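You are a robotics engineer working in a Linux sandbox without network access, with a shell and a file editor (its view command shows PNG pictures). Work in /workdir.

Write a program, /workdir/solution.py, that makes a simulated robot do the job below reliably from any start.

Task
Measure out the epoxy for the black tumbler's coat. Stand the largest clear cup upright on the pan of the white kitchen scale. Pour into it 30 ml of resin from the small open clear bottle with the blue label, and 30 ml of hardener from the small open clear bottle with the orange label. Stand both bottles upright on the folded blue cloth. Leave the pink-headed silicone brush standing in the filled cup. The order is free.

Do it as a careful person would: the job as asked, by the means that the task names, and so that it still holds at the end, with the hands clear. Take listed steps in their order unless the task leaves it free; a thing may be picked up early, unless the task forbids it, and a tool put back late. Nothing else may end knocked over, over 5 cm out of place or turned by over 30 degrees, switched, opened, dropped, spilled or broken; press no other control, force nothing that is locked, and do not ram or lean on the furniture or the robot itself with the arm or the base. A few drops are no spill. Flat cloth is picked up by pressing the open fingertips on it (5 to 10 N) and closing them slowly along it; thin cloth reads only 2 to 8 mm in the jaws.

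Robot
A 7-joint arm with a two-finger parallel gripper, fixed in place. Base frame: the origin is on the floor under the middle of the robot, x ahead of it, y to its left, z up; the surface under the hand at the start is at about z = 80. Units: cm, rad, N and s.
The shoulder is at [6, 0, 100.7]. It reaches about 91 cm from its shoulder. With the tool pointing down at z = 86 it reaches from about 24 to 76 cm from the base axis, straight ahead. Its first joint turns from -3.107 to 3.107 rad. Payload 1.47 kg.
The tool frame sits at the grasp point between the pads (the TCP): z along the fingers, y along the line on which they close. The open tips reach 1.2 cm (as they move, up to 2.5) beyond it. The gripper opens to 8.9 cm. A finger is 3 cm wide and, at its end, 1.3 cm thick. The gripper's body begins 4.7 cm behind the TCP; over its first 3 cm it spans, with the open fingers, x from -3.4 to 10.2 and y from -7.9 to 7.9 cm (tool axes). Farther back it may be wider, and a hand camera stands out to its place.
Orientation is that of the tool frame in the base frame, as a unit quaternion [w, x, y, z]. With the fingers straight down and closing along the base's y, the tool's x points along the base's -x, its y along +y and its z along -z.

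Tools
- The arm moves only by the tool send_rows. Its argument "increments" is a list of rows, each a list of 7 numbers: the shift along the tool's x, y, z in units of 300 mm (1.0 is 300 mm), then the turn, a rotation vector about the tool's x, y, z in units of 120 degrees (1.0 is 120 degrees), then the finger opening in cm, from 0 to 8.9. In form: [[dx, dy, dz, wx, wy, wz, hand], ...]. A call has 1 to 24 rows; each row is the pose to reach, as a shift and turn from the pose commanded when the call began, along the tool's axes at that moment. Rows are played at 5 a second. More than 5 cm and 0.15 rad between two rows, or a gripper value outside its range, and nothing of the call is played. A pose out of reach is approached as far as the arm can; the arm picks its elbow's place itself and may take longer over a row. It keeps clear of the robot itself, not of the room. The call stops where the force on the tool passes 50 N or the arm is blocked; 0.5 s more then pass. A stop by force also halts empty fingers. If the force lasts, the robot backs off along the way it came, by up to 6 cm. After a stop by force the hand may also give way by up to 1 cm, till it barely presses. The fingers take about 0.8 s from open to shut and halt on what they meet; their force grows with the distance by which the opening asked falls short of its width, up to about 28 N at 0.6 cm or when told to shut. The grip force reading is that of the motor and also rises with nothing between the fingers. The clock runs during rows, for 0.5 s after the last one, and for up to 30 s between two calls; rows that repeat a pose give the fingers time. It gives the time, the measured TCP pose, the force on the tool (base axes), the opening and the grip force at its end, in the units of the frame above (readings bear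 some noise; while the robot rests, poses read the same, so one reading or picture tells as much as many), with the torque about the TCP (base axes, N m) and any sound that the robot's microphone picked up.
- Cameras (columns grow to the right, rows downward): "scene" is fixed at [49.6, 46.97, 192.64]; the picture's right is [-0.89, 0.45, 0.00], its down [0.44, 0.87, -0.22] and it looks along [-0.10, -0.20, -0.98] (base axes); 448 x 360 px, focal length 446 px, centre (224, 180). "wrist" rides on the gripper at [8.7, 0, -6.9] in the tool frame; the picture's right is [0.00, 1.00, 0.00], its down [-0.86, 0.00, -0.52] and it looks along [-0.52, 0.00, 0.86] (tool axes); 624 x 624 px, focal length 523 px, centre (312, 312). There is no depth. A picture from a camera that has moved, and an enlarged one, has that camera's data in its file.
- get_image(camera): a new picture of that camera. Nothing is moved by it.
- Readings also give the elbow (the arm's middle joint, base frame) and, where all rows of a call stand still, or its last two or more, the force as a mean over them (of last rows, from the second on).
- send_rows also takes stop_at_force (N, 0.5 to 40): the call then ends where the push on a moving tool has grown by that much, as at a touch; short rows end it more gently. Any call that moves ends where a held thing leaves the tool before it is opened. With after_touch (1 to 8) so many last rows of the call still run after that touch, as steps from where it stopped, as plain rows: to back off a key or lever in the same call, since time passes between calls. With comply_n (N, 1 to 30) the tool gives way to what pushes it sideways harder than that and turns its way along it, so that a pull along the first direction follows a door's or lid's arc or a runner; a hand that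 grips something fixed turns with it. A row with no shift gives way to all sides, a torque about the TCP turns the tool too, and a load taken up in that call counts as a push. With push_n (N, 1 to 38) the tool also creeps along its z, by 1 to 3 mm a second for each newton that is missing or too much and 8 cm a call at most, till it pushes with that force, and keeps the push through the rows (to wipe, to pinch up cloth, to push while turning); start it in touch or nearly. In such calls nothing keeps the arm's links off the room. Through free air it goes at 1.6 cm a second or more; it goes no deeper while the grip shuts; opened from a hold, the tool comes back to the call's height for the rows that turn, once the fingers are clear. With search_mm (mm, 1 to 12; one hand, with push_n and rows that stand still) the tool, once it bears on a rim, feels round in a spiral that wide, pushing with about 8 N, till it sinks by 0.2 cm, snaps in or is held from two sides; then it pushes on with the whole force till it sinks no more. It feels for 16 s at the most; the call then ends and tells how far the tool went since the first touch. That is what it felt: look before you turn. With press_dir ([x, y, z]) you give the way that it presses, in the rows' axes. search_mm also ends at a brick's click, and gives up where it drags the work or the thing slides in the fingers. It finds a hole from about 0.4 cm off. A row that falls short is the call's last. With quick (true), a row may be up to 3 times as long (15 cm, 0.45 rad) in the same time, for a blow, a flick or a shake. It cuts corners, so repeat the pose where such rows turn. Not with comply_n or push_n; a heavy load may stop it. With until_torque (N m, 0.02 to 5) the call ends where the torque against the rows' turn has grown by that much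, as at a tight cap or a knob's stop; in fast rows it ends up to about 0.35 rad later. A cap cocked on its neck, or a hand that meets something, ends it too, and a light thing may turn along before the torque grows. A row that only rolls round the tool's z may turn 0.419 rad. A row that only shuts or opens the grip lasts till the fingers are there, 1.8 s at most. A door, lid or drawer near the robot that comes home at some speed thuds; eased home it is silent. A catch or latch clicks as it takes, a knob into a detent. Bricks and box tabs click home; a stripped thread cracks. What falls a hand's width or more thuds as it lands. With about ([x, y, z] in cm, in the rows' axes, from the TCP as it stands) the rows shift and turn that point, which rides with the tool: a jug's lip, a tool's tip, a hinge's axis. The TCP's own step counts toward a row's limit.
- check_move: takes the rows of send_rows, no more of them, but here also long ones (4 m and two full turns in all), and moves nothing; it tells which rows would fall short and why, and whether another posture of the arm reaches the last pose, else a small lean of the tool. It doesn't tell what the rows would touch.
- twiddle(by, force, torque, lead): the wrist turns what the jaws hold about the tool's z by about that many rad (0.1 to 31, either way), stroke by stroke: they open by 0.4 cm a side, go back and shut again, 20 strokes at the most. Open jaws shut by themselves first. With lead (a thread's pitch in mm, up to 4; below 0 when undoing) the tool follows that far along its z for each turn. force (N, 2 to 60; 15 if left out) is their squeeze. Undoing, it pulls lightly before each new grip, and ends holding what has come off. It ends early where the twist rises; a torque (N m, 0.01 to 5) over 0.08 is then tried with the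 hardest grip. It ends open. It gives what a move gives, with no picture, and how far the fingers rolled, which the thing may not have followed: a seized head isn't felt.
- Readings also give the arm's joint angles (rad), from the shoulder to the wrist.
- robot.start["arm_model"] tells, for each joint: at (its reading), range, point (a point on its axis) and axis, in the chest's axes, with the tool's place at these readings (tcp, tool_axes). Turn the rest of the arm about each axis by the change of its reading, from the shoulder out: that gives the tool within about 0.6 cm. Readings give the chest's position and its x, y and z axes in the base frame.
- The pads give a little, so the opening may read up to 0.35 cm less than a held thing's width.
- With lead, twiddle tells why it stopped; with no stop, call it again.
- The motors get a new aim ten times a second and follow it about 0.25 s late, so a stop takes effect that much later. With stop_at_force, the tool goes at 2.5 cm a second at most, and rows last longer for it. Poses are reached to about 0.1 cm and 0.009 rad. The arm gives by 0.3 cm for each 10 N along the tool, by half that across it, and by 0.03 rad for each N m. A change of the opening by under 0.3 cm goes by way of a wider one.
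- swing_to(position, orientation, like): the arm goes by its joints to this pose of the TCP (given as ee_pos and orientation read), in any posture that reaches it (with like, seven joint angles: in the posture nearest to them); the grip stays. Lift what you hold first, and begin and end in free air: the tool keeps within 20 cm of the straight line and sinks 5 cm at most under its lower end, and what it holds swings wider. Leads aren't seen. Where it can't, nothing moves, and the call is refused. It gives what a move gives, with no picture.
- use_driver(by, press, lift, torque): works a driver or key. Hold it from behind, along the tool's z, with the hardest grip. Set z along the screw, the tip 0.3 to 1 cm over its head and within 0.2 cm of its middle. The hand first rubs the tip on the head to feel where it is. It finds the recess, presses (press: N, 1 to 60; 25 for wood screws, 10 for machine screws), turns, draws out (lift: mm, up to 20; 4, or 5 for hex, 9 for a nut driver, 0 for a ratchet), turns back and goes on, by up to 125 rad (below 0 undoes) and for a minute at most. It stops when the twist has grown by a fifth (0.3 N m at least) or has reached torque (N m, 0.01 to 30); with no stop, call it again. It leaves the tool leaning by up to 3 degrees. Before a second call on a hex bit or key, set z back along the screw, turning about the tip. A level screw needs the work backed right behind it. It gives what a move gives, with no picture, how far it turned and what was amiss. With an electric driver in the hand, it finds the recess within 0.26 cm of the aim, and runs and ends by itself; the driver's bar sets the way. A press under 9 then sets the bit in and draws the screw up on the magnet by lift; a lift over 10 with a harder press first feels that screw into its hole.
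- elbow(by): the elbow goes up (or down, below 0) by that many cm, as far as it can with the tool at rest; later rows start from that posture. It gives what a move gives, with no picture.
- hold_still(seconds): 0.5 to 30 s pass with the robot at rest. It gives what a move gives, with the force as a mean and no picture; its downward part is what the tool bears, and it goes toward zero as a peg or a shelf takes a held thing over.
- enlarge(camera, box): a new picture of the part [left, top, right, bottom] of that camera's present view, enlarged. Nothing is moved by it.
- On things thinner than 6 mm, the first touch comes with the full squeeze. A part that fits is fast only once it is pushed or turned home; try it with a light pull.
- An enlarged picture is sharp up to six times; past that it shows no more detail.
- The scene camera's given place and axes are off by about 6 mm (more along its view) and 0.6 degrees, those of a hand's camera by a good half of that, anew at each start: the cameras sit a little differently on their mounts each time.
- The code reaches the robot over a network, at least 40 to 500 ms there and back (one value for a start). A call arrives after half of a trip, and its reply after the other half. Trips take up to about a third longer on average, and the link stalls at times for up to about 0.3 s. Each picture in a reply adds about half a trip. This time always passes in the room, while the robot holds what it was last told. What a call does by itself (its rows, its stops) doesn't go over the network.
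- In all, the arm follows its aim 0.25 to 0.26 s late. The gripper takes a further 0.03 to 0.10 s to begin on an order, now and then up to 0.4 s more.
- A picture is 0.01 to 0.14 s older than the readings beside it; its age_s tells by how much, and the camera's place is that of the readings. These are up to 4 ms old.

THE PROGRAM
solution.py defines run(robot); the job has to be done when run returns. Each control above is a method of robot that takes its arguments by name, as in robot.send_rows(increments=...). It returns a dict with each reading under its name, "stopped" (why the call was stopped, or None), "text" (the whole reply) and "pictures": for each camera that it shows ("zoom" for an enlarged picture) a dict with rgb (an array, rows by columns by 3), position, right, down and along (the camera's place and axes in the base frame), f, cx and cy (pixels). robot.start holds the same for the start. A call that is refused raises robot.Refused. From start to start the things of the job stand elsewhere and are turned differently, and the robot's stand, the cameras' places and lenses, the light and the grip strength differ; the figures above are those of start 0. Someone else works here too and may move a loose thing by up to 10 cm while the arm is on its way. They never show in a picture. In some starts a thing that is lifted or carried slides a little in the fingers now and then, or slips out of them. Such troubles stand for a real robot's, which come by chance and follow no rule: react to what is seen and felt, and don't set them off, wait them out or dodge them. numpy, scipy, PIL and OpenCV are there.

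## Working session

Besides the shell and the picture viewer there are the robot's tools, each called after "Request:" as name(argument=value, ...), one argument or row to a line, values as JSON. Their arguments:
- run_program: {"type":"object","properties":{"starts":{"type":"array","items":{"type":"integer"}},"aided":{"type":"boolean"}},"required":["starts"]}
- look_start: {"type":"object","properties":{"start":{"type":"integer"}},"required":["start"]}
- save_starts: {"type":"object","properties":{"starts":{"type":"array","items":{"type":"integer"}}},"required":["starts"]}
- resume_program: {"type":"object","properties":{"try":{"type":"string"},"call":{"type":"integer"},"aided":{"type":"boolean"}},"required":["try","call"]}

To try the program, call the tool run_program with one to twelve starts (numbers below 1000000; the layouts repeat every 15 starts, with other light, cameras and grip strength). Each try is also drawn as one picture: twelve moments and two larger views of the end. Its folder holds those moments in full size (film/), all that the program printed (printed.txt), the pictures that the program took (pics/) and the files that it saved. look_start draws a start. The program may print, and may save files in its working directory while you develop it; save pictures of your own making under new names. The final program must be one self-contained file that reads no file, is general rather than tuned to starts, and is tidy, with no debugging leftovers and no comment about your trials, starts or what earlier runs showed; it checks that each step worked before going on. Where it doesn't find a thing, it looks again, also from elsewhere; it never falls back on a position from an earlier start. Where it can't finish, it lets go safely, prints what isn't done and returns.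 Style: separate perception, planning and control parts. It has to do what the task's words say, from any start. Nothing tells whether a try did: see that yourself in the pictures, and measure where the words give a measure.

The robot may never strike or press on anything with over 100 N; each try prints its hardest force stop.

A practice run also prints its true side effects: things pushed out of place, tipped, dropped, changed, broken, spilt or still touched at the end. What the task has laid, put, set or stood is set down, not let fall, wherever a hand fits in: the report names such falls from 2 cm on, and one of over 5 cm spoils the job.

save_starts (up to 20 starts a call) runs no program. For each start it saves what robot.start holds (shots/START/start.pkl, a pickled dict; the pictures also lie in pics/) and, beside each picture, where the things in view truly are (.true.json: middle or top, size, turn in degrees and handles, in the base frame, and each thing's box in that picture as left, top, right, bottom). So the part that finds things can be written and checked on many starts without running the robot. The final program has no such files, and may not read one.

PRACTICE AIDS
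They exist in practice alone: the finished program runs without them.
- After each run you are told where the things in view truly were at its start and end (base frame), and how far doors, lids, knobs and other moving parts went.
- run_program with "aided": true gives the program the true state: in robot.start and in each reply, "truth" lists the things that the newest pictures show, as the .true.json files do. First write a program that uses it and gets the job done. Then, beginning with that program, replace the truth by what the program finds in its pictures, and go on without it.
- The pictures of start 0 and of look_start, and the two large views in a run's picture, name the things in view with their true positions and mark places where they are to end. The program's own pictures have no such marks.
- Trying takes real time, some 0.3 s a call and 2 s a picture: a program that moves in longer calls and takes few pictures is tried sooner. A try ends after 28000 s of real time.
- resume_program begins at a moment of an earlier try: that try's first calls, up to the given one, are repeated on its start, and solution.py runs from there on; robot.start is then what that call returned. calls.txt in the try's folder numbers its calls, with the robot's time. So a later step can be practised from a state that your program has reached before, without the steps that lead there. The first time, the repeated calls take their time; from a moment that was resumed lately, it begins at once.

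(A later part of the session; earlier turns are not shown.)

Request:
run_program(
  starts=[6,0],
  aided=true,
)

```text
start 6: the program ran to its end; ended at 235 s after 178 calls; force stops 0; side effects: none; picture: runs/011_start6/film.png
truly, at the start (base frame, cm): large mixing cup middle [60.3, 16.1, 84.5], turned -69.0 degrees; kitchen scale pan top [43.0, 28.9, 81.8], turned -45.0 degrees; fast resin bottle middle [22.0, 35.5, 86.9], turned 171.0 degrees; folded cleaning cloth middle [11.2, 50.0, 81.0], turned -42.0 degrees; fast hardener bottle middle [72.1, 7.2, 86.9], turned -75.0 degrees; silicone brush middle [60.6, -4.4, 80.5], turned -45.0 degrees; big cup top [60.3, 16.1, 80.4], turned -69.0 degrees; kitchen scale tare button middle [39.5, 17.6, 81.9], slid to -0.0 (shut 0.0, open 0.2)
truly, at the end (base frame, cm): large mixing cup middle [43.1, 29.7, 86.3], turned -36.0 degrees; kitchen scale pan top [43.0, 28.9, 81.8], turned -45.0 degrees; fast resin bottle middle [11.6, 54.7, 88.9], turned -166.0 degrees; folded cleaning cloth middle [11.2, 50.0, 81.0], turned -42.0 degrees; fast hardener bottle middle [14.5, 46.7, 88.9], turned -14.0 degrees; silicone brush middle [41.7, 28.0, 89.1], turned -44.0 degrees; big cup top [43.1, 29.7, 82.2], turned -36.0 degrees; kitchen scale middle [41.7, 27.6, 80.9], turned -45.0 degrees; kitchen scale tare button middle [39.5, 17.6, 81.9], slid to -0.0 (shut 0.0, open 0.2); mixing cup middle [38.5, 55.5, 83.3], turned -48.0 degrees; turner switch middle [56.2, 56.8, 94.1], turned to -12.0 degrees (shut -12.0, open 12.0); drive socket middle [59.9, 53.3, 89.6], turned to 0.0 degrees (shut 0.0, open 360.0); cup turner middle [64.7, 48.3, 86.9], turned -45.0 degrees; turner arm middle [71.0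, 42.1, 89.6], turned 135.0 degrees; mixing cup middle [33.2, 62.2, 83.3], turned -63.0 degrees
truly, parts that move: kitchen scale tare button slides from 0 (shut) to 2 (open) mm: -0 at the start, -0 to -0 on the way, -0 at the end; turner switch turns from -12 (shut) to 12 (open) degrees: -12 at the start, -12 to -12 on the way, -12 at the end; drive socket turns from 0 (shut) to 360 (open) degrees: 0 at the start, 0 to 0 on the way, 0 at the end
resin: 31 g; hardener: 31 g
Done.

start 0: the program ran to its end; ended at 285 s after 175 calls; force stops 0; side effects: none; picture: runs/011_start0/film.png
truly, at the start (base frame, cm): large mixing cup middle [67.7, 19.2, 84.5], turned -126.0 degrees; kitchen scale pan top [50.1, 35.9, 81.8], turned -45.0 degrees; fast resin bottle middle [27.9, 40.7, 86.9], turned -146.0 degrees; folded cleaning cloth middle [21.0, 57.5, 81.0], turned -122.0 degrees; fast hardener bottle middle [64.3, 29.3, 86.9], turned -47.0 degrees; silicone brush middle [67.7, 2.7, 80.5], turned -45.0 degrees; big cup top [67.7, 19.2, 80.4], turned -126.0 degrees; kitchen scale tare button middle [46.6, 24.7, 81.9], slid to -0.0 (shut 0.0, open 0.2); kitchen scale middle [48.8, 34.6, 80.9], turned -45.0 degrees
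truly, at the end (base frame, cm): large mixing cup middle [50.1, 35.8, 86.3], turned -105.0 degrees; fast resin bottle middle [16.1, 59.4, 88.9], turned -128.0 degrees; folded cleaning cloth middle [21.0, 57.5, 81.0], turned -122.0 degrees; fast hardener bottle middle [21.9, 52.7, 88.9], turned -1.0 degrees; silicone brush middle [49.9, 33.8, 89.0], turned -13.0 degrees; big cup top [50.1, 35.8, 82.2], turned -105.0 degrees; kitchen scale middle [48.8, 34.6, 80.9], turned -45.0 degrees; kitchen scale tare button middle [46.6, 24.7, 81.9], slid to -0.0 (shut 0.0, open 0.2); mixing cup middle [45.6, 62.6, 83.3], turned -49.0 degrees; cup turner middle [71.8, 55.4, 86.9], turned -45.0 degrees; turner arm middle [78.1, 49.1, 89.6], turned 135.0 degrees; mixing cup middle [40.3, 69.3, 83.3], turned -63.0 degrees; black tumbler middle [85.9, 41.3, 89.5], turned 135.0 degrees; parchment sheet middle [90.2, 39.2, 80.1]
truly, parts that move: kitchen scale tare button slides from 0 (shut) to 2 (open) mm: -0 at the start, -0 to -0 on the way, -0 at the end; drive socket turns from 0 (shut) to 360 (open) degrees: 0 at the start, 0 to 0 on the way, 0 at the end
Setback: the arm fell short of its aim
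py", line 1224, in achieve
    self.make_safe()
    ~~~~~~~~~~~~~~^^
  File "solution.py", line 1269, in g
    r=f(self,*a,**k)
  File "solution.py", line 998, in make_safe
    self.arm.rise()
    ~~~~~~~~~~~~~^^
  File "solution.py", line 791, in rise
    self.move(aloft(self.pose))
    ~~~~~~~~~^^^^^^^^^^^^^^^^^^
  File "solution.py", line 781, in move
    self.follow([pose for start, end in zip(starts, waypoints) for pose in line(start, end, step)])
    ~~~~~~~~~~~^^^^^^^^^^^^^^^^^^^^^^^^^^^^^^^^^^^^^^^^^^^^^^^^^^^^^^^^^^^^^^^^^^^^^^^^^^^^^^^^^^^^
  File "solution.py", line 777, in follow
    raise Setback('the arm fell short of its aim')
<run_path>.Setback: the arm fell short of its aim
```

```bash
cd /workdir; ls runs/011_start6; cut -c1-190 runs/011_start6/log.txt | grep -v image | head -150
```

```text
calls.txt
film
film.png
log.txt
pics
printed.txt
solution.py
> search
  #1 swing n=0 t=3.9 p=[10.57, 51.82, 118.0] o=8.85 F=[-1.3, 0.5, -0.2] q=[ 1.44 -0.3   0.04  2.    0.02  0.82 -0.02]  
    saw cloth [11.42 49.04 82.  ] s=0.93 err=0.99  2.4s
  #3 swing n=0 t=8.0 p=[34.43, 43.5, 118.01] o=8.85 F=[0.7, -0.5, -0.7] q=[ 0.96 -0.3   0.03  2.    0.02  0.81 -0.02]  
    saw scale [11.21 77.09 81.8 ] s=0.15 err=57.73 | resin [21.64 34.55 80.  ] s=0.54 err=1.01  2.4s
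  #5 swing n=0 t=12.1 p=[51.52, 25.08, 118.0] o=8.85 F=[1.0, -1.1, 0.3] q=[ 0.49 -0.3   0.01  2.    0.01  0.82 -0.01]  
    saw scale [42.31 28.24 81.8 ] s=0.06 err=0.95 | cup [59.69 15.46 80.  ] s=0.92 err=0.88  2.0s
  #7 swing n=0 t=16.6 p=[57.95, 1.04, 117.94] o=8.85 F=[0.1, -0.2, -0.3] q=[ 0.02 -0.3  -0.    2.    0.    0.81  0.  ]  
    saw brush [65.22  0.95 80.  ] s=0.28 err=0.87 | cup [59.43 16.07 80.  ] s=0.86 err=0.87 | hardener [71.25  7.07 80.  ] s=0.92 err=0.86  2.6s
< search set()
> calibrate
  #9 swing_to REFUSED it found no way there; nothing moved
  #10 send_ n=10 t=23.0 p=[36.38, 22.66, 105.98] o=8.85 F=[0.1, -0.3, -1.1] q=[ 0.43 -0.77  0.18  2.61  0.22  0.76 -0.17]  
    saw scale [42.49 28.24 81.8 ] s=0.06 err=0.84  1.4s
  #12 swing_to REFUSED it found no way there; nothing moved
  #13 send_ n=11 t=27.9 p=[33.52, 26.28, 104.07] o=8.85 F=[0.1, -0.9, 0.5] q=[-0.03 -0.61  0.9   2.27 -0.08  1.19  1.44]  
    saw scale [42.39 29.3  81.8 ] s=0.06 err=0.73 (of ('scale',)) 0.2s
  #15 swing n=0 t=29.9 p=[24.58, 33.15, 122.02] o=8.85 F=[-0.2, 0.2, 0.5] q=[ 0.55 -0.65  0.47  1.99 -0.04  1.31  0.65]  
    saw scale [42.45 28.27 81.8 ] s=0.06 err=0.83 (of ('scale',)) 0.3s
  #17 swing n=0 t=32.5 p=[43.05, 8.74, 103.99] o=8.85 F=[0.3, -0.2, 0.5] q=[-0.55 -0.93  0.62  2.61  0.8   0.92 -0.6 ]  
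    saw  (of ('scale',)) 0.3s
  #19 send_ n=1 t=33.7 p=[42.91, 8.75, 105.0] o=8.85 F=[-0.1, 0.3, -0.4] q=[-0.55 -0.94  0.6   2.59  0.78  0.94 -0.59]  
  #20 swing n=0 t=35.8 p=[44.02, -1.88, 121.96] o=8.85 F=[1.0, 0.5, -0.2] q=[ 0.48 -0.66 -0.47  1.99  0.03  1.3  -0.63]  
    saw scale [42.49 28.21 81.8 ] s=0.05 err=0.86 (of ('scale',)) 0.2s
  #22 swing n=0 t=38.2 p=[42.2, 11.83, 103.94] o=8.85 F=[-0.3, -0.7, 0.4] q=[ 1.65 -1.28 -1.05  2.23 -0.62  1.4  -0.81]  
    saw scale [43.27 28.04 81.8 ] s=0.05 err=0.90 (of ('scale',)) 0.3s
MOUNT 4 (array([ 0.16, -0.8 ,  0.27]), array([ 0.12, -0.41,  0.1 ]))
> cup_is_on_pan
  #24 send_ n=1 t=39.4 p=[42.2, 11.8, 105.02] o=8.85 F=[-0.3, -0.4, -1.1] q=[ 1.66 -1.26 -1.03  2.21 -0.6   1.41 -0.81]  
  #25 swing_to REFUSED it found no way there; nothing moved
  #26 send_ n=9 t=41.9 p=[36.85, 21.97, 105.94] o=8.85 F=[-0.4, 0.2, 0.5] q=[ 1.3  -0.9  -0.53  2.58 -0.67  0.91  0.51]  
    saw scale [43.14 28.88 81.8 ] s=0.06 err=0.14  1.5s
    saw  (of ('cup',)) 1.0s
< cup_is_on_pan False
> move_cup
  #29 swing n=0 t=47.0 p=[53.58, 14.36, 105.99] o=8.85 F=[0.5, 1.2, -0.3] q=[ 0.97 -0.38 -0.62  2.29 -0.39  0.65  0.29]  
    saw brush [66.09  1.09 80.  ] s=0.21 err=0.02 | cup [60.39 16.03 80.  ] s=0.99 err=0.11 | hardener [72.11  7.13 80.  ] s=1.00 err=0.07  1.7s
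> choose cup
< choose (array([58.81, 19.63, 88.6 ]), -4, 0.0)
  #32 send_ n=3 t=50.6 p=[58.86, 19.76, 105.09] o=4.0 F=[0.0, 0.0, -0.5] q=[ 1.05 -0.02 -0.65  1.98 -0.2   0.77  0.2 ]  
> drift cup
    saw cup [60.41 16.04 80.  ] s=0.85 err=0.12 (of ('cup',)) 0.7s
< drift [0.01 0.   0.  ]
  #34 send_ n=3 t=52.6 p=[58.8, 19.32, 95.66] o=4.0 F=[1.1, 0.6, -0.3] q=[ 1.01  0.08 -0.64  2.15 -0.15  0.5   0.2 ]  
  #35 send_ n=1 t=53.5 p=[58.78, 19.75, 95.55] o=4.0 F=[-0.4, 0.0, 0.6] q=[ 1.01  0.09 -0.64  2.15 -0.15  0.49  0.2 ]  
> drift cup
    saw cup [60.35 15.98 80.  ] s=0.84 err=0.13 (of ('cup',)) 0.4s
< drift [-0.05 -0.06  0.  ]
  #37 send_ n=5 t=55.7 p=[58.76, 19.71, 88.5] o=4.0 F=[-0.2, -0.5, 0.6] q=[ 0.94  0.23 -0.57  2.23 -0.02  0.29  0.12]  
  #38 send_ n=1 t=57.2 p=[58.97, 19.49, 88.58] o=4.0 F=[0.4, -0.1, 0.2] q=[ 0.93  0.23 -0.56  2.23 -0.01  0.29  0.11]  
> take cup
  #39 send_ n=2 t=58.7 p=[58.96, 19.5, 88.58] o=0.91 F=[-0.1, 0.1, -0.2] q=[ 0.93  0.23 -0.56  2.23 -0.01  0.29  0.11]  
> lift
  #40 send_ n=2 t=59.7 p=[58.93, 19.55, 90.66] o=0.91 F=[0.0, 0.6, 0.7] q=[ 0.95  0.18 -0.59  2.21 -0.06  0.35  0.14]  
  #41 send_ n=6 t=61.5 p=[58.99, 19.52, 105.07] o=0.91 F=[-0.5, 0.7, 0.1] q=[ 0.97 -0.02 -0.58  1.98 -0.19  0.76  0.2 ]  
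> choose cup
< choose (array([40.35, 31.65, 90.4 ]), -5, np.float64(0.07))
  #43 send_ n=7 t=63.6 p=[40.35, 31.52, 105.05] o=0.85 F=[-0.7, -1.4, -0.8] q=[ 1.18 -0.37 -0.34  2.29 -0.38  0.81  0.36]  
    saw  (of ('scale',)) 0.2s
> set_down
  #45 send_ n=5 t=66.4 p=[40.42, 31.68, 92.83] o=0.85 F=[0.6, 0.6, -0.3] q=[ 1.16 -0.2  -0.4   2.51 -0.47  0.42  0.46]  
  #46 send_ n=14 t=68.7 p=[40.27, 31.8, 90.57] o=0.85 F=[0.0, -0.5, 0.6] q=[ 1.14 -0.14 -0.39  2.53 -0.49  0.35  0.49] stopped in row 9: the force on the tool changed by as much as was asked
  #47 send_ n=2 t=70.1 p=[40.28, 31.8, 90.57] o=4.0 F=[0.5, -0.4, -0.2] q=[ 1.14 -0.14 -0.39  2.53 -0.49  0.35  0.49]  
  #48 send_ n=4 t=71.4 p=[40.31, 31.95, 97.44] o=4.0 F=[0.5, -0.2, 0.1] q=[ 1.15 -0.28 -0.36  2.44 -0.42  0.57  0.41]  
  #49 send_ n=3 t=72.8 p=[40.24, 31.85, 104.89] o=4.0 F=[-0.1, 0.9, 0.1] q=[ 1.16 -0.36 -0.32  2.29 -0.36  0.8   0.35]  
> cup_is_on_pan
  #50 swing_to REFUSED it found no way there; nothing moved
  #51 send_ n=3 t=74.0 p=[36.46, 22.55, 106.0] o=8.86 F=[0.1, -1.2, -0.4] q=[ 1.07 -0.81 -0.36  2.61 -0.44  0.8   0.33]  
    saw scale [43.11 28.85 81.8 ] s=0.06 err=0.12 | cup [43.15 29.56 81.8 ] s=0.83 err=0.06  1.7s
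    saw cup [43.15 29.57 81.8 ] s=0.83 err=0.06 (of ('cup',)) 1.0s
< cup_is_on_pan True
> cup_is_on_pan
  #54 swing_to REFUSED it found no way there; nothing moved
  #55 send_ n=1 t=78.0 p=[36.49, 22.73, 106.19] o=8.86 F=[0.0, 0.8, 0.1] q=[ 1.07 -0.8  -0.35  2.59 -0.43  0.81  0.34]  
    saw scale [43.11 28.87 81.8 ] s=0.06 err=0.12 | cup [43.14 29.58 81.8 ] s=0.83 err=0.05  1.1s
    saw cup [43.14 29.58 81.8 ] s=0.86 err=0.05 (of ('cup',)) 0.8s
< cup_is_on_pan True
> weigh
  #58 swing_to REFUSED it found no way there; nothing moved
  #59 send_ n=1 t=81.3 p=[36.52, 22.63, 106.05] o=8.86 F=[0.1, 0.2, -0.6] q=[ 1.07 -0.81 -0.36  2.6  -0.43  0.81  0.33]  
    saw scale [43.11 28.87 81.8 ] s=0.06 err=0.11 | cup [43.13 29.57 81.8 ] s=0.86 err=0.05  1.6s
< weigh 14
> take_bottle resin
  #61 swing n=0 t=85.9 p=[21.7, 34.65, 105.99] o=8.86 F=[0.1, -0.9, 0.0] q=[ 0.24 -1.    0.65  2.55  0.86  1.04 -0.66]  
    saw cloth [11.82 49.59 82.  ] s=0.89 err=0.74 | resin [22.11 35.49 80.  ] s=1.00 err=0.11  1.4s
> choose resin
< choose (array([22.11, 35.49, 87.5 ]), -50, 0.0)
  #64 send_ n=9 t=91.5 p=[14.91, 33.62, 105.14] o=7.59 F=[0.9, 0.6, 0.3] q=[ 1.3  -0.69  0.48  2.63 -0.81  1.1   1.77]  
> drift resin
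    saw resin [22.07 35.43 80.  ] s=1.00 err=0.09 (of ('resin',)) 0.4s
< drift [-0.04 -0.06  0.  ]
  #66 send_ n=4 t=93.5 p=[14.27, 33.21, 92.06] o=7.59 F=[0.8, -0.4, 0.0] q=[ 1.17 -0.4   0.71  2.75 -1.01  1.    2.28]  
  #67 send_ n=1 t=94.3 p=[14.7, 33.33, 91.94] o=7.59 F=[-0.1, 0.7, 0.0] q=[ 1.16 -0.39  0.7   2.76 -1.02  0.99  2.28]  
> drift resin
    saw resin [22.04 35.44 80.  ] s=1.00 err=0.07 (of ('resin',)) 0.1s
< drift [-0.02  0.01  0.  ]
  #69 send_ n=6 t=96.3 p=[22.2, 35.54, 87.32] o=7.59 F=[-0.1, 0.6, -0.2] q=[ 0.93 -0.13  0.65  2.71 -1.46  0.92  2.5 ]  
  #70 send_ n=1 t=97.1 p=[22.04, 35.47, 87.64] o=7.59 F=[0.4, 0.3, -0.6] q=[ 0.93 -0.15  0.65  2.72 -1.45  0.92  2.49]  
> take resin
  #71 send_ n=2 t=99.0 p=[22.04, 35.47, 87.73] o=5.14 F=[0.1, -0.7, 3.1] q=[ 0.93 -0.16  0.64  2.72 -1.45  0.9   2.48]  
> bottle_hold
< bottle_hold Hold(point=array([ 4.06,  0.  , -2.35]), pitch=np.float64(0.5235987755982988))
> lift
  #73 send_ n=2 t=100.1 p=[22.06, 35.31, 89.62] o=5.14 F=[0.2, 0.7, -1.4] q=[ 0.94 -0.25  0.62  2.73 -1.38  0.86  2.4 ]  
  #74 send_ n=7 t=102.1 p=[21.91, 35.26, 105.02] o=5.14 F=[0.7, -0.2, -0.8] q=[ 1.1  -0.63  0.42  2.63 -0.96  0.92  1.77]  
< take_bottle Hold(point=array([ 4.06,  0.  , -2.35]), pitch=np.float64(0.5235987755982988))
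> come_to_cup
  #76 send_ n=7 t=104.1 p=[33.13, 27.87, 100.39] o=5.14 F=[-0.4, 0.4, -1.2] q=[ 0.91 -0.67  0.17  2.81 -1.31  0.68  1.87]  
    saw cup [43.12 29.59 81.8 ] s=0.72 err=0.02 (of ('cup',)) 1.0s
> bottle_hold
< bottle_hold Hold(point=array([ 4.06,  0.  , -2.35]), pitch=np.float64(0.5235987755982988))
< come_to_cup (array([43.12, 29.59, 81.8 ]), np.float64(0.17248255753441755), Hold(point=array([ 4.06,  0.  , -2.35]), pitch=np.float64(0.5235987755982988)))
> stand_on_cloth
> bottle_hold
< bottle_hold Hold(point=array([ 4.06,  0.  , -2.35]), pitch=np.float64(0.5235987755982988))
  #79 send_ n=2 t=106.4 p=[33.19, 27.67, 105.11] o=5.14 F=[0.3, 0.0, -1.2] q=[ 0.95 -0.75  0.13  2.76 -1.17  0.73  1.67]  
> choose resin
  #80 check row 2 (row 2: the arm would meet the robot's body; short by 2.4 cm and 0.0 rad; another posture of the arm reaches the last pose)
  #81 check row 2 (row 2: the arm would meet the robot's body; short by 2.4 cm and 0.0 rad; another posture of the arm reaches the last pose)
  #82 check row 1, 2, 3, 4 (row 1: the arm would meet the robot's body; short by 2.2 cm and 0.017 rad; another posture of the arm reaches the last pose)
  #83 check row 1, 2 (row 1: the arm would meet the robot's body; short by 4.2 cm and 0.087 rad; another posture of the arm reaches the last pose)
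< choose (array([11.56, 54.49, 89.51]), -50, np.float64(-0.59))
  #85 send_ n=11 t=110.1 p=[4.21, 49.63, 108.05] o=5.1 F=[-0.9, 0.3, -1.5] q=[ 1.74 -0.14  0.24  2.16 -1.12  1.18  1.88]  
    saw  (of ('cloth',)) 0.0s
  #87 send_ n=3 t=111.5 p=[11.61, 54.19, 105.08] o=5.1 F=[-0.2, 0.5, -0.2] q=[ 1.61 -0.04  0.14  2.14 -1.25  0.98  1.9 ]  
> set_down
  #88 send_ n=6 t=113.2 p=[11.5, 54.69, 91.95] o=5.1 F=[-0.2, 0.5, -1.1] q=[ 1.59  0.2   0.16  2.2  -1.49  0.95  2.25]  
  #89 send_ n=1 t=114.0 p=[11.49, 54.55, 92.02] o=5.1 F=[0.2, 0.1, -1.4] q=[ 1.59  0.19  0.16  2.2  -1.49  0.95  2.25]  
  #90 send_ n=14 t=116.2 p=[11.56, 54.72, 89.77] o=5.1 F=[0.2, 0.4, 0.2] q=[ 1.67  0.24  0.08  2.2  -1.52  0.93  2.31] stopped in row 8: the force on the tool changed by as much as was asked
  #91 send_ n=2 t=117.6 p=[11.56, 54.72, 89.77] o=7.62 F=[0.5, -0.6, 0.3] q=[ 1.67  0.24  0.08  2.2  -1.52  0.93  2.31]  
  #92 send_ n=5 t=119.2 p=[5.19, 50.27, 94.13] o=7.62 F=[0.1, 0.0, 0.5] q=[ 1.75  0.08  0.19  2.29 -1.34  1.06  2.24]  
  #93 send_ n=4 t=120.5 p=[5.28, 50.22, 105.09] o=7.62 F=[0.1, 0.3, -0.3] q=[ 1.72 -0.11  0.21  2.2  -1.17  1.12  1.95]  
> bottle_is_on_cloth resin
  #94 swing n=0 t=123.9 p=[11.12, 43.65, 112.01] o=7.62 F=[-0.2, -0.8, -0.5] q=[ 0.71 -0.66  0.56  2.28  0.54  0.93 -0.4 ]  
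  #95 send_ n=2 t=125.1 p=[11.12, 43.65, 112.01] o=8.9 F=[-0.6, 0.8, 0.9] q=[ 0.71 -0.66  0.56  2.28  0.54  0.93 -0.4 ]  
    saw cloth [11.26 49.92 82.  ] s=0.92 err=0.10 | resin [11.64 54.67 82.  ] s=0.81 err=0.05  2.1s
  #97 swing n=0 t=128.6 p=[10.99, 48.7, 106.01] o=8.9 F=[0.2, 1.3, -1.0] q=[ 0.72 -0.43  0.67  2.3   0.47  0.68 -0.34]  
    saw cloth [11.26 50.   82.  ] s=0.91 err=0.06 | resin [11.61 54.66 82.  ] s=0.92 err=0.04  1.5s
< bottle_is_on_cloth True
> cup_is_on_pan
  #99 swing_to REFUSED it found no way there; nothing moved
  #100 send_ n=11 t=133.4 p=[36.41, 22.44, 105.83] o=8.9 F=[0.9, -0.1, 0.3] q=[ 0.34 -0.79  0.25  2.62  0.32  0.77 -0.25]  
    saw scale [43.14 28.88 81.8 ] s=0.06 err=0.14 | cup [43.17 29.59 81.8 ] s=0.86 err=0.07  1.6s
    saw cup [43.12 29.6  81.8 ] s=0.83 err=0.02 (of ('cup',)) 0.8s
< cup_is_on_pan True
> weigh
  #103 swing_to REFUSED it found no way there; nothing moved
  #104 send_ n=1 t=137.2 p=[36.52, 22.69, 106.06] o=8.9 F=[-0.6, 0.3, -0.4] q=[ 0.33 -0.78  0.26  2.61  0.31  0.77 -0.24]  
    saw scale [43.1  28.88 81.8 ] s=0.06 err=0.10 | cup [43.13 29.58 81.8 ] s=0.83 err=0.04  1.7s
< weigh 14
```

View /workdir/runs/011_start6/film.png

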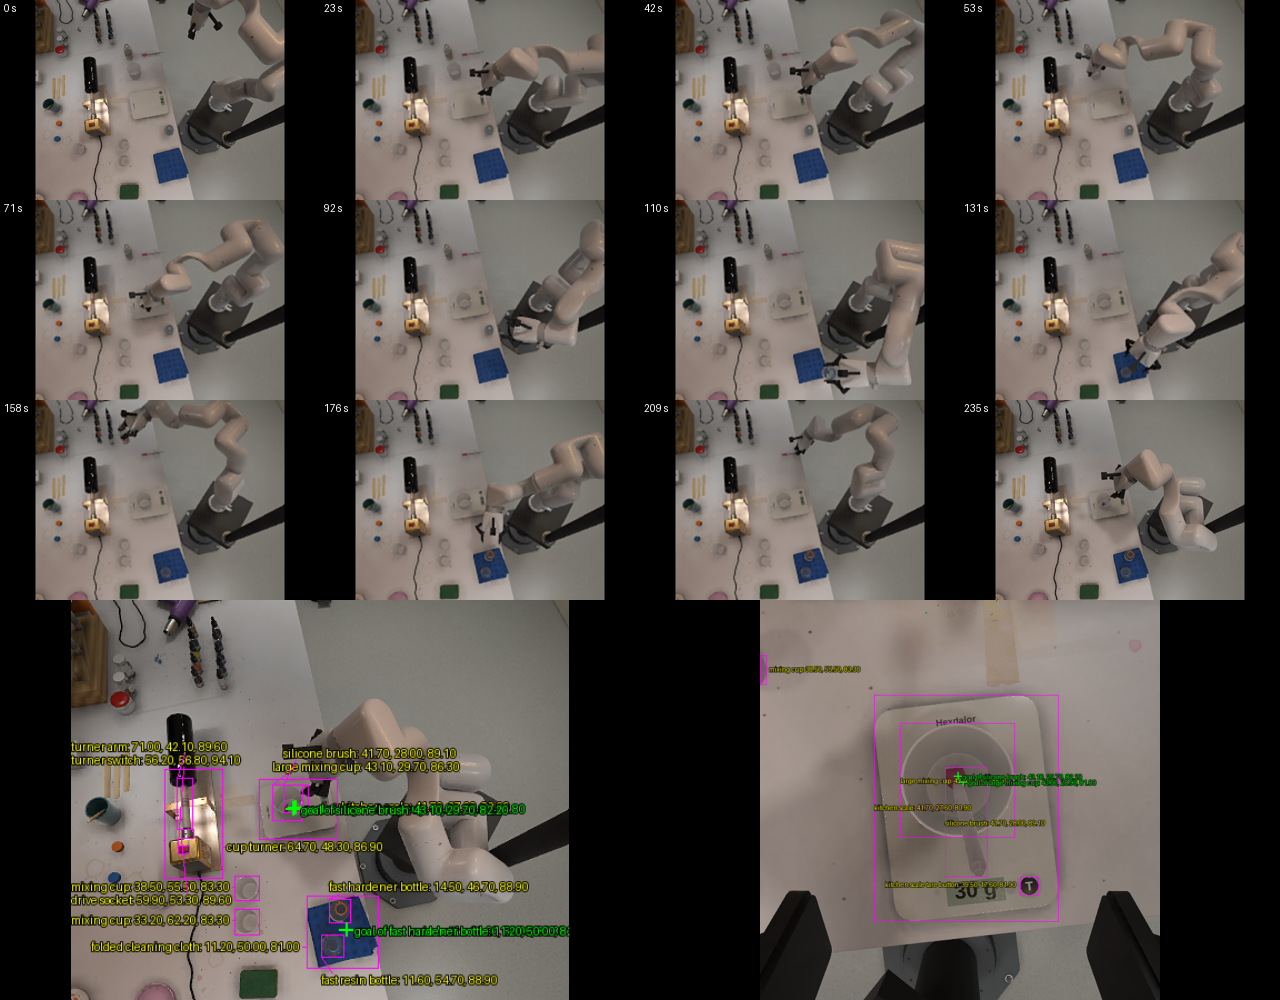

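```bash
cd /workdir; cut -c1-170 runs/011_start0/log.txt | grep -v image | awk '/> move_brush/{f=1} f' | head -75; grep MOUNT runs/011_start0/log.txt; echo; cut -c1-170 runs/011_start6/log.txt | grep -v image | awk '/> move_brush/{f=1} f' | tail -42
```

```text
> move_brush
> weigh
  #133 swing n=0 t=227.7 p=[40.16, 27.07, 106.06] o=8.87 F=[-0.7, 0.2, 0.1] q=[-0.24 -0.75  0.74  2.42  0.78  0.87 -0.57]  
    saw cup [50.1  35.76 81.8 ] s=0.86 err=0.04 | scale [50.1  35.96 81.8 ] s=0.06 err=0.06  2.0s
< weigh 14
  #135 swing n=0 t=233.4 p=[45.38, 31.95, 105.97] o=8.87 F=[0.4, 0.0, -0.6] q=[ 0.69 -0.28 -0.01  2.27 -0.01  0.6   0.01]  
    saw cup [50.13 35.8  81.8 ] s=0.92 err=0.03 | scale [50.1  35.97 81.8 ] s=0.06 err=0.07  1.8s
  #137 swing n=0 t=238.5 p=[61.59, 2.4, 106.08] o=8.87 F=[0.1, -0.8, 0.6] q=[ 0.07 -0.11 -0.02  2.11 -0.01  0.6   0.01]  
    saw brush [73.08  8.1  80.  ] s=0.29 err=0.13  2.1s
> choose brush
< choose (array([65.14, -0.12, 82.87]), 46, 0.0)
  #140 send_ n=7 t=244.6 p=[65.2, -0.22, 104.88] o=3.34 F=[0.8, 0.0, 0.3] q=[ 0.    0.16 -0.14  1.74  0.49  1.   -1.16]  
> drift brush
    saw brush [73.1   8.09 80.  ] s=0.28 err=0.12 (of ('brush',)) 0.3s
< drift [ 0.02 -0.01  0.  ]
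  #142 send_ n=5 t=247.2 p=[65.2, -0.25, 88.79] o=3.34 F=[-0.3, 0.2, -0.1] q=[-0.03  0.33 -0.07  1.96  0.69  0.65 -1.42]  
> drift brush
    saw brush [73.1   8.09 80.  ] s=0.28 err=0.12 (of ('brush',)) 0.2s
< drift [0. 0. 0.]
  #144 send_ n=4 t=249.5 p=[65.22, 0.07, 84.07] o=3.34 F=[-0.2, -0.6, 0.3] q=[-0.05  0.41 -0.03  1.98  0.79  0.56 -1.52]  
  #145 send_ n=1 t=250.7 p=[65.12, -0.07, 84.13] o=3.34 F=[-0.1, 0.5, -0.6] q=[-0.04  0.41 -0.03  1.99  0.78  0.56 -1.5 ]  
  #146 send_ n=12 t=253.1 p=[65.12, -0.1, 82.87] o=3.34 F=[0.3, -0.3, -0.1] q=[-0.05  0.43 -0.02  1.98  0.8   0.54 -1.53] stopped in row 8: the force on the tool changed 
  #147 send_ n=1 t=254.2 p=[65.24, -0.15, 82.98] o=3.34 F=[0.4, 0.9, 0.4] q=[-0.05  0.43 -0.02  1.98  0.8   0.54 -1.53]  
> take brush
  #148 send_ n=2 t=255.8 p=[65.24, -0.14, 83.08] o=1.07 F=[-0.4, 0.9, 0.4] q=[-0.06  0.43 -0.02  1.98  0.79  0.55 -1.53]  
> brush_hold
< brush_hold Hold(point=array([8.83, 0.  , 7.63]), pitch=1.0821041362364843)
> lift
  #150 send_ n=2 t=257.4 p=[65.1, -0.19, 85.01] o=1.07 F=[0.0, -0.8, -0.4] q=[-0.05  0.39 -0.04  1.98  0.76  0.58 -1.49]  
  #151 send_ n=8 t=259.9 p=[65.24, -0.34, 105.14] o=1.07 F=[1.0, -0.7, -0.1] q=[-0.03  0.16 -0.11  1.73  0.48  1.01 -1.15]  
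  #152 send_ n=11 t=262.8 p=[44.16, 29.3, 104.86] o=1.07 F=[0.0, -0.1, 0.0] q=[ 0.26 -0.33  0.31  2.29  0.4   0.74 -0.6 ]  
> drift cup
    saw cup [50.11 35.76 81.8 ] s=0.69 err=0.05 (of ('cup',)) 0.8s
< drift [-0.02 -0.05  0.  ]
> brush_hold
< brush_hold Hold(point=array([ 8.76, -0.  ,  7.87]), pitch=1.0610830861079765)
> choose cup
  #155 check row 1, 2, 3, 4 (row 1: the arm is stretched; short by 0.9 cm and 0.105 rad; no clear posture reaches the last pose from here; it does with the tool turned by
  #156 check row 1, 2, 3, 4 (row 1: the arm is stretched; short by 0.8 cm and 0.122 rad; no clear posture reaches the last pose from here; it does with the tool turned by
  #157 check row 1, 2, 4 (row 1: the arm is stretched; short by 0.5 cm and 0.07 rad; no clear posture reaches the last pose from here; it does with the tool turned by [0.
  #158 check row 1, 2, 3, 4 (row 1: the arm is stretched; short by 0.8 cm and 0.105 rad; no clear posture reaches the last pose from here; it does with the tool turned by
< choose (array([49.95, 34.17, 93.74]), 46, 0.6)
  #160 send_ n=10 t=268.9 p=[50.04, 34.08, 104.93] o=1.07 F=[-0.6, 0.8, -1.0] q=[ 0.72  0.88  0.35  0.53 -0.62  2.19 -0.7 ]  
> brush_hold
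< brush_hold Hold(point=array([8.84, 0.09, 7.53]), pitch=1.0897659162488897)
> choose cup
  #162 check row 1, 2, 3, 4 (row 1: the arm is stretched; short by 0.9 cm and 0.489 rad; no clear posture reaches the last pose from here; it does with the tool turned by
  #163 check row 1, 2, 3, 4 (row 1: the arm is stretched; short by 1.3 cm and 0.75 rad; no clear posture reaches the last pose from here; it does with the tool turned by 
  #164 check row 1, 2, 3, 4 (row 1: the arm is stretched; short by 0.5 cm and 0.227 rad; no clear posture reaches the last pose from here; it does with the tool turned by
  #165 check row 1, 2, 3, 4 (row 1: the arm is stretched; short by 1.7 cm and 1.012 rad; no clear posture reaches the last pose from here; it does with the tool turned by
< choose (array([49.87, 34.25, 93.6 ]), 46, 0.6)
  #167 send_ n=1 t=272.0 p=[49.89, 34.27, 104.67] o=1.07 F=[0.0, 0.1, 0.4] q=[ 0.76  0.95  0.32  0.42 -0.64  2.24 -0.74]  
  #168 send_ n=7 t=274.1 p=[49.68, 34.04, 95.72] o=1.07 F=[-0.3, -0.2, 0.6] q=[ 0.59  0.77  0.42  1.03 -0.57  1.9  -0.53]  
  #169 send_ n=1 t=275.1 p=[49.81, 34.35, 95.55] o=1.07 F=[-0.8, -0.2, -0.1] q=[ 0.59  0.77  0.42  1.03 -0.57  1.89 -0.54]  
  #170 send_ n=12 t=278.3 p=[49.97, 34.32, 93.64] o=1.07 F=[0.2, 0.3, -0.6] q=[ 0.58  0.78  0.42  1.07 -0.57  1.84 -0.52] stopped in row 12: the force on the tool changed
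  #171 send_ n=2 t=279.9 p=[49.98, 34.3, 93.64] o=2.78 F=[-0.2, -0.2, -1.0] q=[ 0.58  0.78  0.42  1.07 -0.57  1.84 -0.52]  
  #172 send_ n=4 t=281.5 p=[50.3, 37.42, 98.46] o=2.78 F=[0.2, -0.2, 0.2] q=[ 0.8   1.08  0.33  0.35 -0.64  2.18 -0.69]  
  #173 send_ n=2 t=282.5 p=[50.22, 37.41, 98.65] o=2.78 F=[0.1, 0.7, 0.2] q=[ 0.8   1.07  0.32  0.37 -0.64  2.17 -0.69]  
> make_safe
  #174 hold_ n=0 t=283.8 p=[50.22, 37.42, 98.64] o=2.78 F=[1.4, -0.2, -0.1] q=[ 0.8   1.07  0.32  0.37 -0.64  2.17 -0.69]  
  #175 send_ n=2 t=284.7 p=[50.18, 37.38, 98.73] o=2.78 F=[-0.1, 0.5, 0.2] q=[ 0.8   1.07  0.31  0.38 -0.63  2.17 -0.69]  
Traceback (most recent call last):
  File "solution.py", line 1221, in achieve
    do()
    ~~^^
  File "solution.py", line 1269, in g
    r=f(self,*a,**k)
  File "solution.py", line 1199, in move_brush
    self.let_go(landing._replace(back=-7 * landing.pose.R[:, 2]))
    ~~~~~~~~~~~^^^^^^^^^^^^^^^^^^^^^^^^^^^^^^^^^^^^^^^^^^^^^^^^^^
  File "solution.py", line 985, in let_go
    self.arm.rise()
    ~~~~~~~~~~~~~^^
  File "solution.py", line 791, in rise
    self.move(aloft(self.pose))
MOUNT 5 (array([-0.22, -0.07, -0.25]), array([ 0.22, -0.37, -0.02]))

< drift [ 0.01 -0.07  0.  ]
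  #151 send_ n=5 t=203.5 p=[58.39, -7.06, 89.2] o=3.38 F=[-0.6, 0.2, 0.7] q=[-0.68  0.18  0.44  2.17  0.6   0.65 -1.51]  
  #152 send_ n=1 t=204.3 p=[58.1, -7.23, 88.7] o=3.38 F=[0.2, -0.5, -0.1] q=[-0.68  0.17  0.44  2.19  0.61  0.63 -1.52]  
> drift brush
    saw brush [66.15  1.03 80.  ] s=0.28 err=0.08 (of ('brush',)) 0.2s
< drift [0.06 0.   0.  ]
  #154 send_ n=4 t=206.0 p=[58.07, -7.18, 84.01] o=3.38 F=[0.8, -1.0, 0.0] q=[-0.72  0.29  0.5   2.21  0.62  0.51 -1.58]  
  #155 send_ n=1 t=206.7 p=[58.22, -7.21, 84.04] o=3.38 F=[0.2, -0.1, -0.7] q=[-0.72  0.29  0.49  2.2   0.61  0.52 -1.58]  
  #156 send_ n=11 t=208.9 p=[58.18, -7.15, 82.9] o=3.38 F=[0.0, -0.2, 0.0] q=[-0.72  0.32  0.49  2.21  0.62  0.49 -1.59] stopped in row 8: the force on the tool changed b
  #157 send_ n=1 t=209.8 p=[58.17, -7.22, 83.0] o=3.38 F=[-0.1, -0.4, -1.0] q=[-0.71  0.31  0.49  2.21  0.62  0.48 -1.59]  
> take brush
  #158 send_ n=2 t=211.1 p=[58.18, -7.22, 83.02] o=1.12 F=[0.3, 0.1, 0.4] q=[-0.71  0.31  0.5   2.21  0.62  0.48 -1.59]  
> brush_hold
< brush_hold Hold(point=array([8.94, 0.  , 7.62]), pitch=1.0821041362364843)
> lift
  #160 send_ n=2 t=212.2 p=[58.1, -7.19, 85.22] o=1.07 F=[-0.3, 0.3, 0.0] q=[-0.72  0.26  0.49  2.21  0.61  0.53 -1.56]  
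  #161 send_ n=8 t=214.4 p=[58.26, -7.44, 104.66] o=1.07 F=[0.1, 0.4, -0.7] q=[-0.73 -0.02  0.43  1.94  0.51  1.04 -1.32]  
  #162 send_ n=11 t=217.9 p=[37.18, 23.14, 104.87] o=1.07 F=[-0.3, -0.1, -0.6] q=[-0.33 -0.87  0.65  2.49  0.9   1.14 -1.  ]  
> drift cup
    saw cup [43.14 29.59 81.8 ] s=0.69 err=0.04 (of ('cup',)) 0.8s
< drift [ 0.01 -0.03  0.  ]
> brush_hold
< brush_hold Hold(point=array([8.48, 0.37, 8.65]), pitch=0.9853991098744618)
> choose cup
< choose (array([41.76, 28.33, 94.02]), 15, 0.0)
  #166 send_ n=8 t=222.1 p=[41.69, 28.26, 105.27] o=1.07 F=[0.4, -0.2, -0.2] q=[-1.59 -0.6   1.93  1.34  0.31  1.95 -0.59]  
> brush_hold
< brush_hold Hold(point=array([8.49, 0.37, 8.66]), pitch=0.9853595327378551)
> choose cup
< choose (array([41.75, 28.33, 94.03]), 15, 0.0)
  #169 send_ n=1 t=223.1 p=[41.82, 28.21, 105.01] o=1.07 F=[0.1, -0.3, 0.1] q=[-1.61 -0.61  1.93  1.33  0.32  1.96 -0.59]  
  #170 send_ n=6 t=224.8 p=[41.65, 28.49, 96.16] o=1.07 F=[0.6, -0.4, 0.3] q=[-1.53 -0.64  1.96  1.58  0.36  1.72 -0.58]  
  #171 send_ n=1 t=225.6 p=[41.75, 28.3, 95.99] o=1.07 F=[-0.4, 0.3, -0.3] q=[-1.53 -0.65  1.96  1.59  0.35  1.71 -0.58]  
  #172 send_ n=12 t=228.5 p=[41.89, 28.22, 93.99] o=1.07 F=[0.0, -0.8, 1.6] q=[-1.53 -0.67  1.96  1.63  0.37  1.67 -0.59] stopped in row 12: the force on the tool changed
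  #173 send_ n=2 t=229.8 p=[41.89, 28.22, 93.99] o=2.79 F=[0.1, 0.3, 0.2] q=[-1.53 -0.67  1.96  1.63  0.37  1.67 -0.59]  
  #174 send_ n=4 t=231.2 p=[43.75, 30.66, 100.15] o=2.79 F=[0.7, -0.2, -0.4] q=[-1.68 -0.72  2.    1.31  0.39  1.89 -0.58]  
  #175 send_ n=2 t=232.2 p=[43.62, 30.85, 105.11] o=2.79 F=[0.4, 0.0, -0.2] q=[-1.75 -0.71  2.    1.14  0.39  2.03 -0.58]  
> brush_is_in_cup
  #176 swing_to REFUSED it found no way there; nothing moved
  #177 send_ n=9 t=235.4 p=[38.51, 25.73, 106.12] o=8.9 F=[-1.5, 0.1, -0.1] q=[-1.07 -1.61  0.76  2.4   1.45  1.84 -0.95]  
    saw scale [43.19 28.85 81.8 ] s=0.06 err=0.20 | cup [43.14 29.63 81.8 ] s=0.78 err=0.08  1.5s
< brush_is_in_cup True
```

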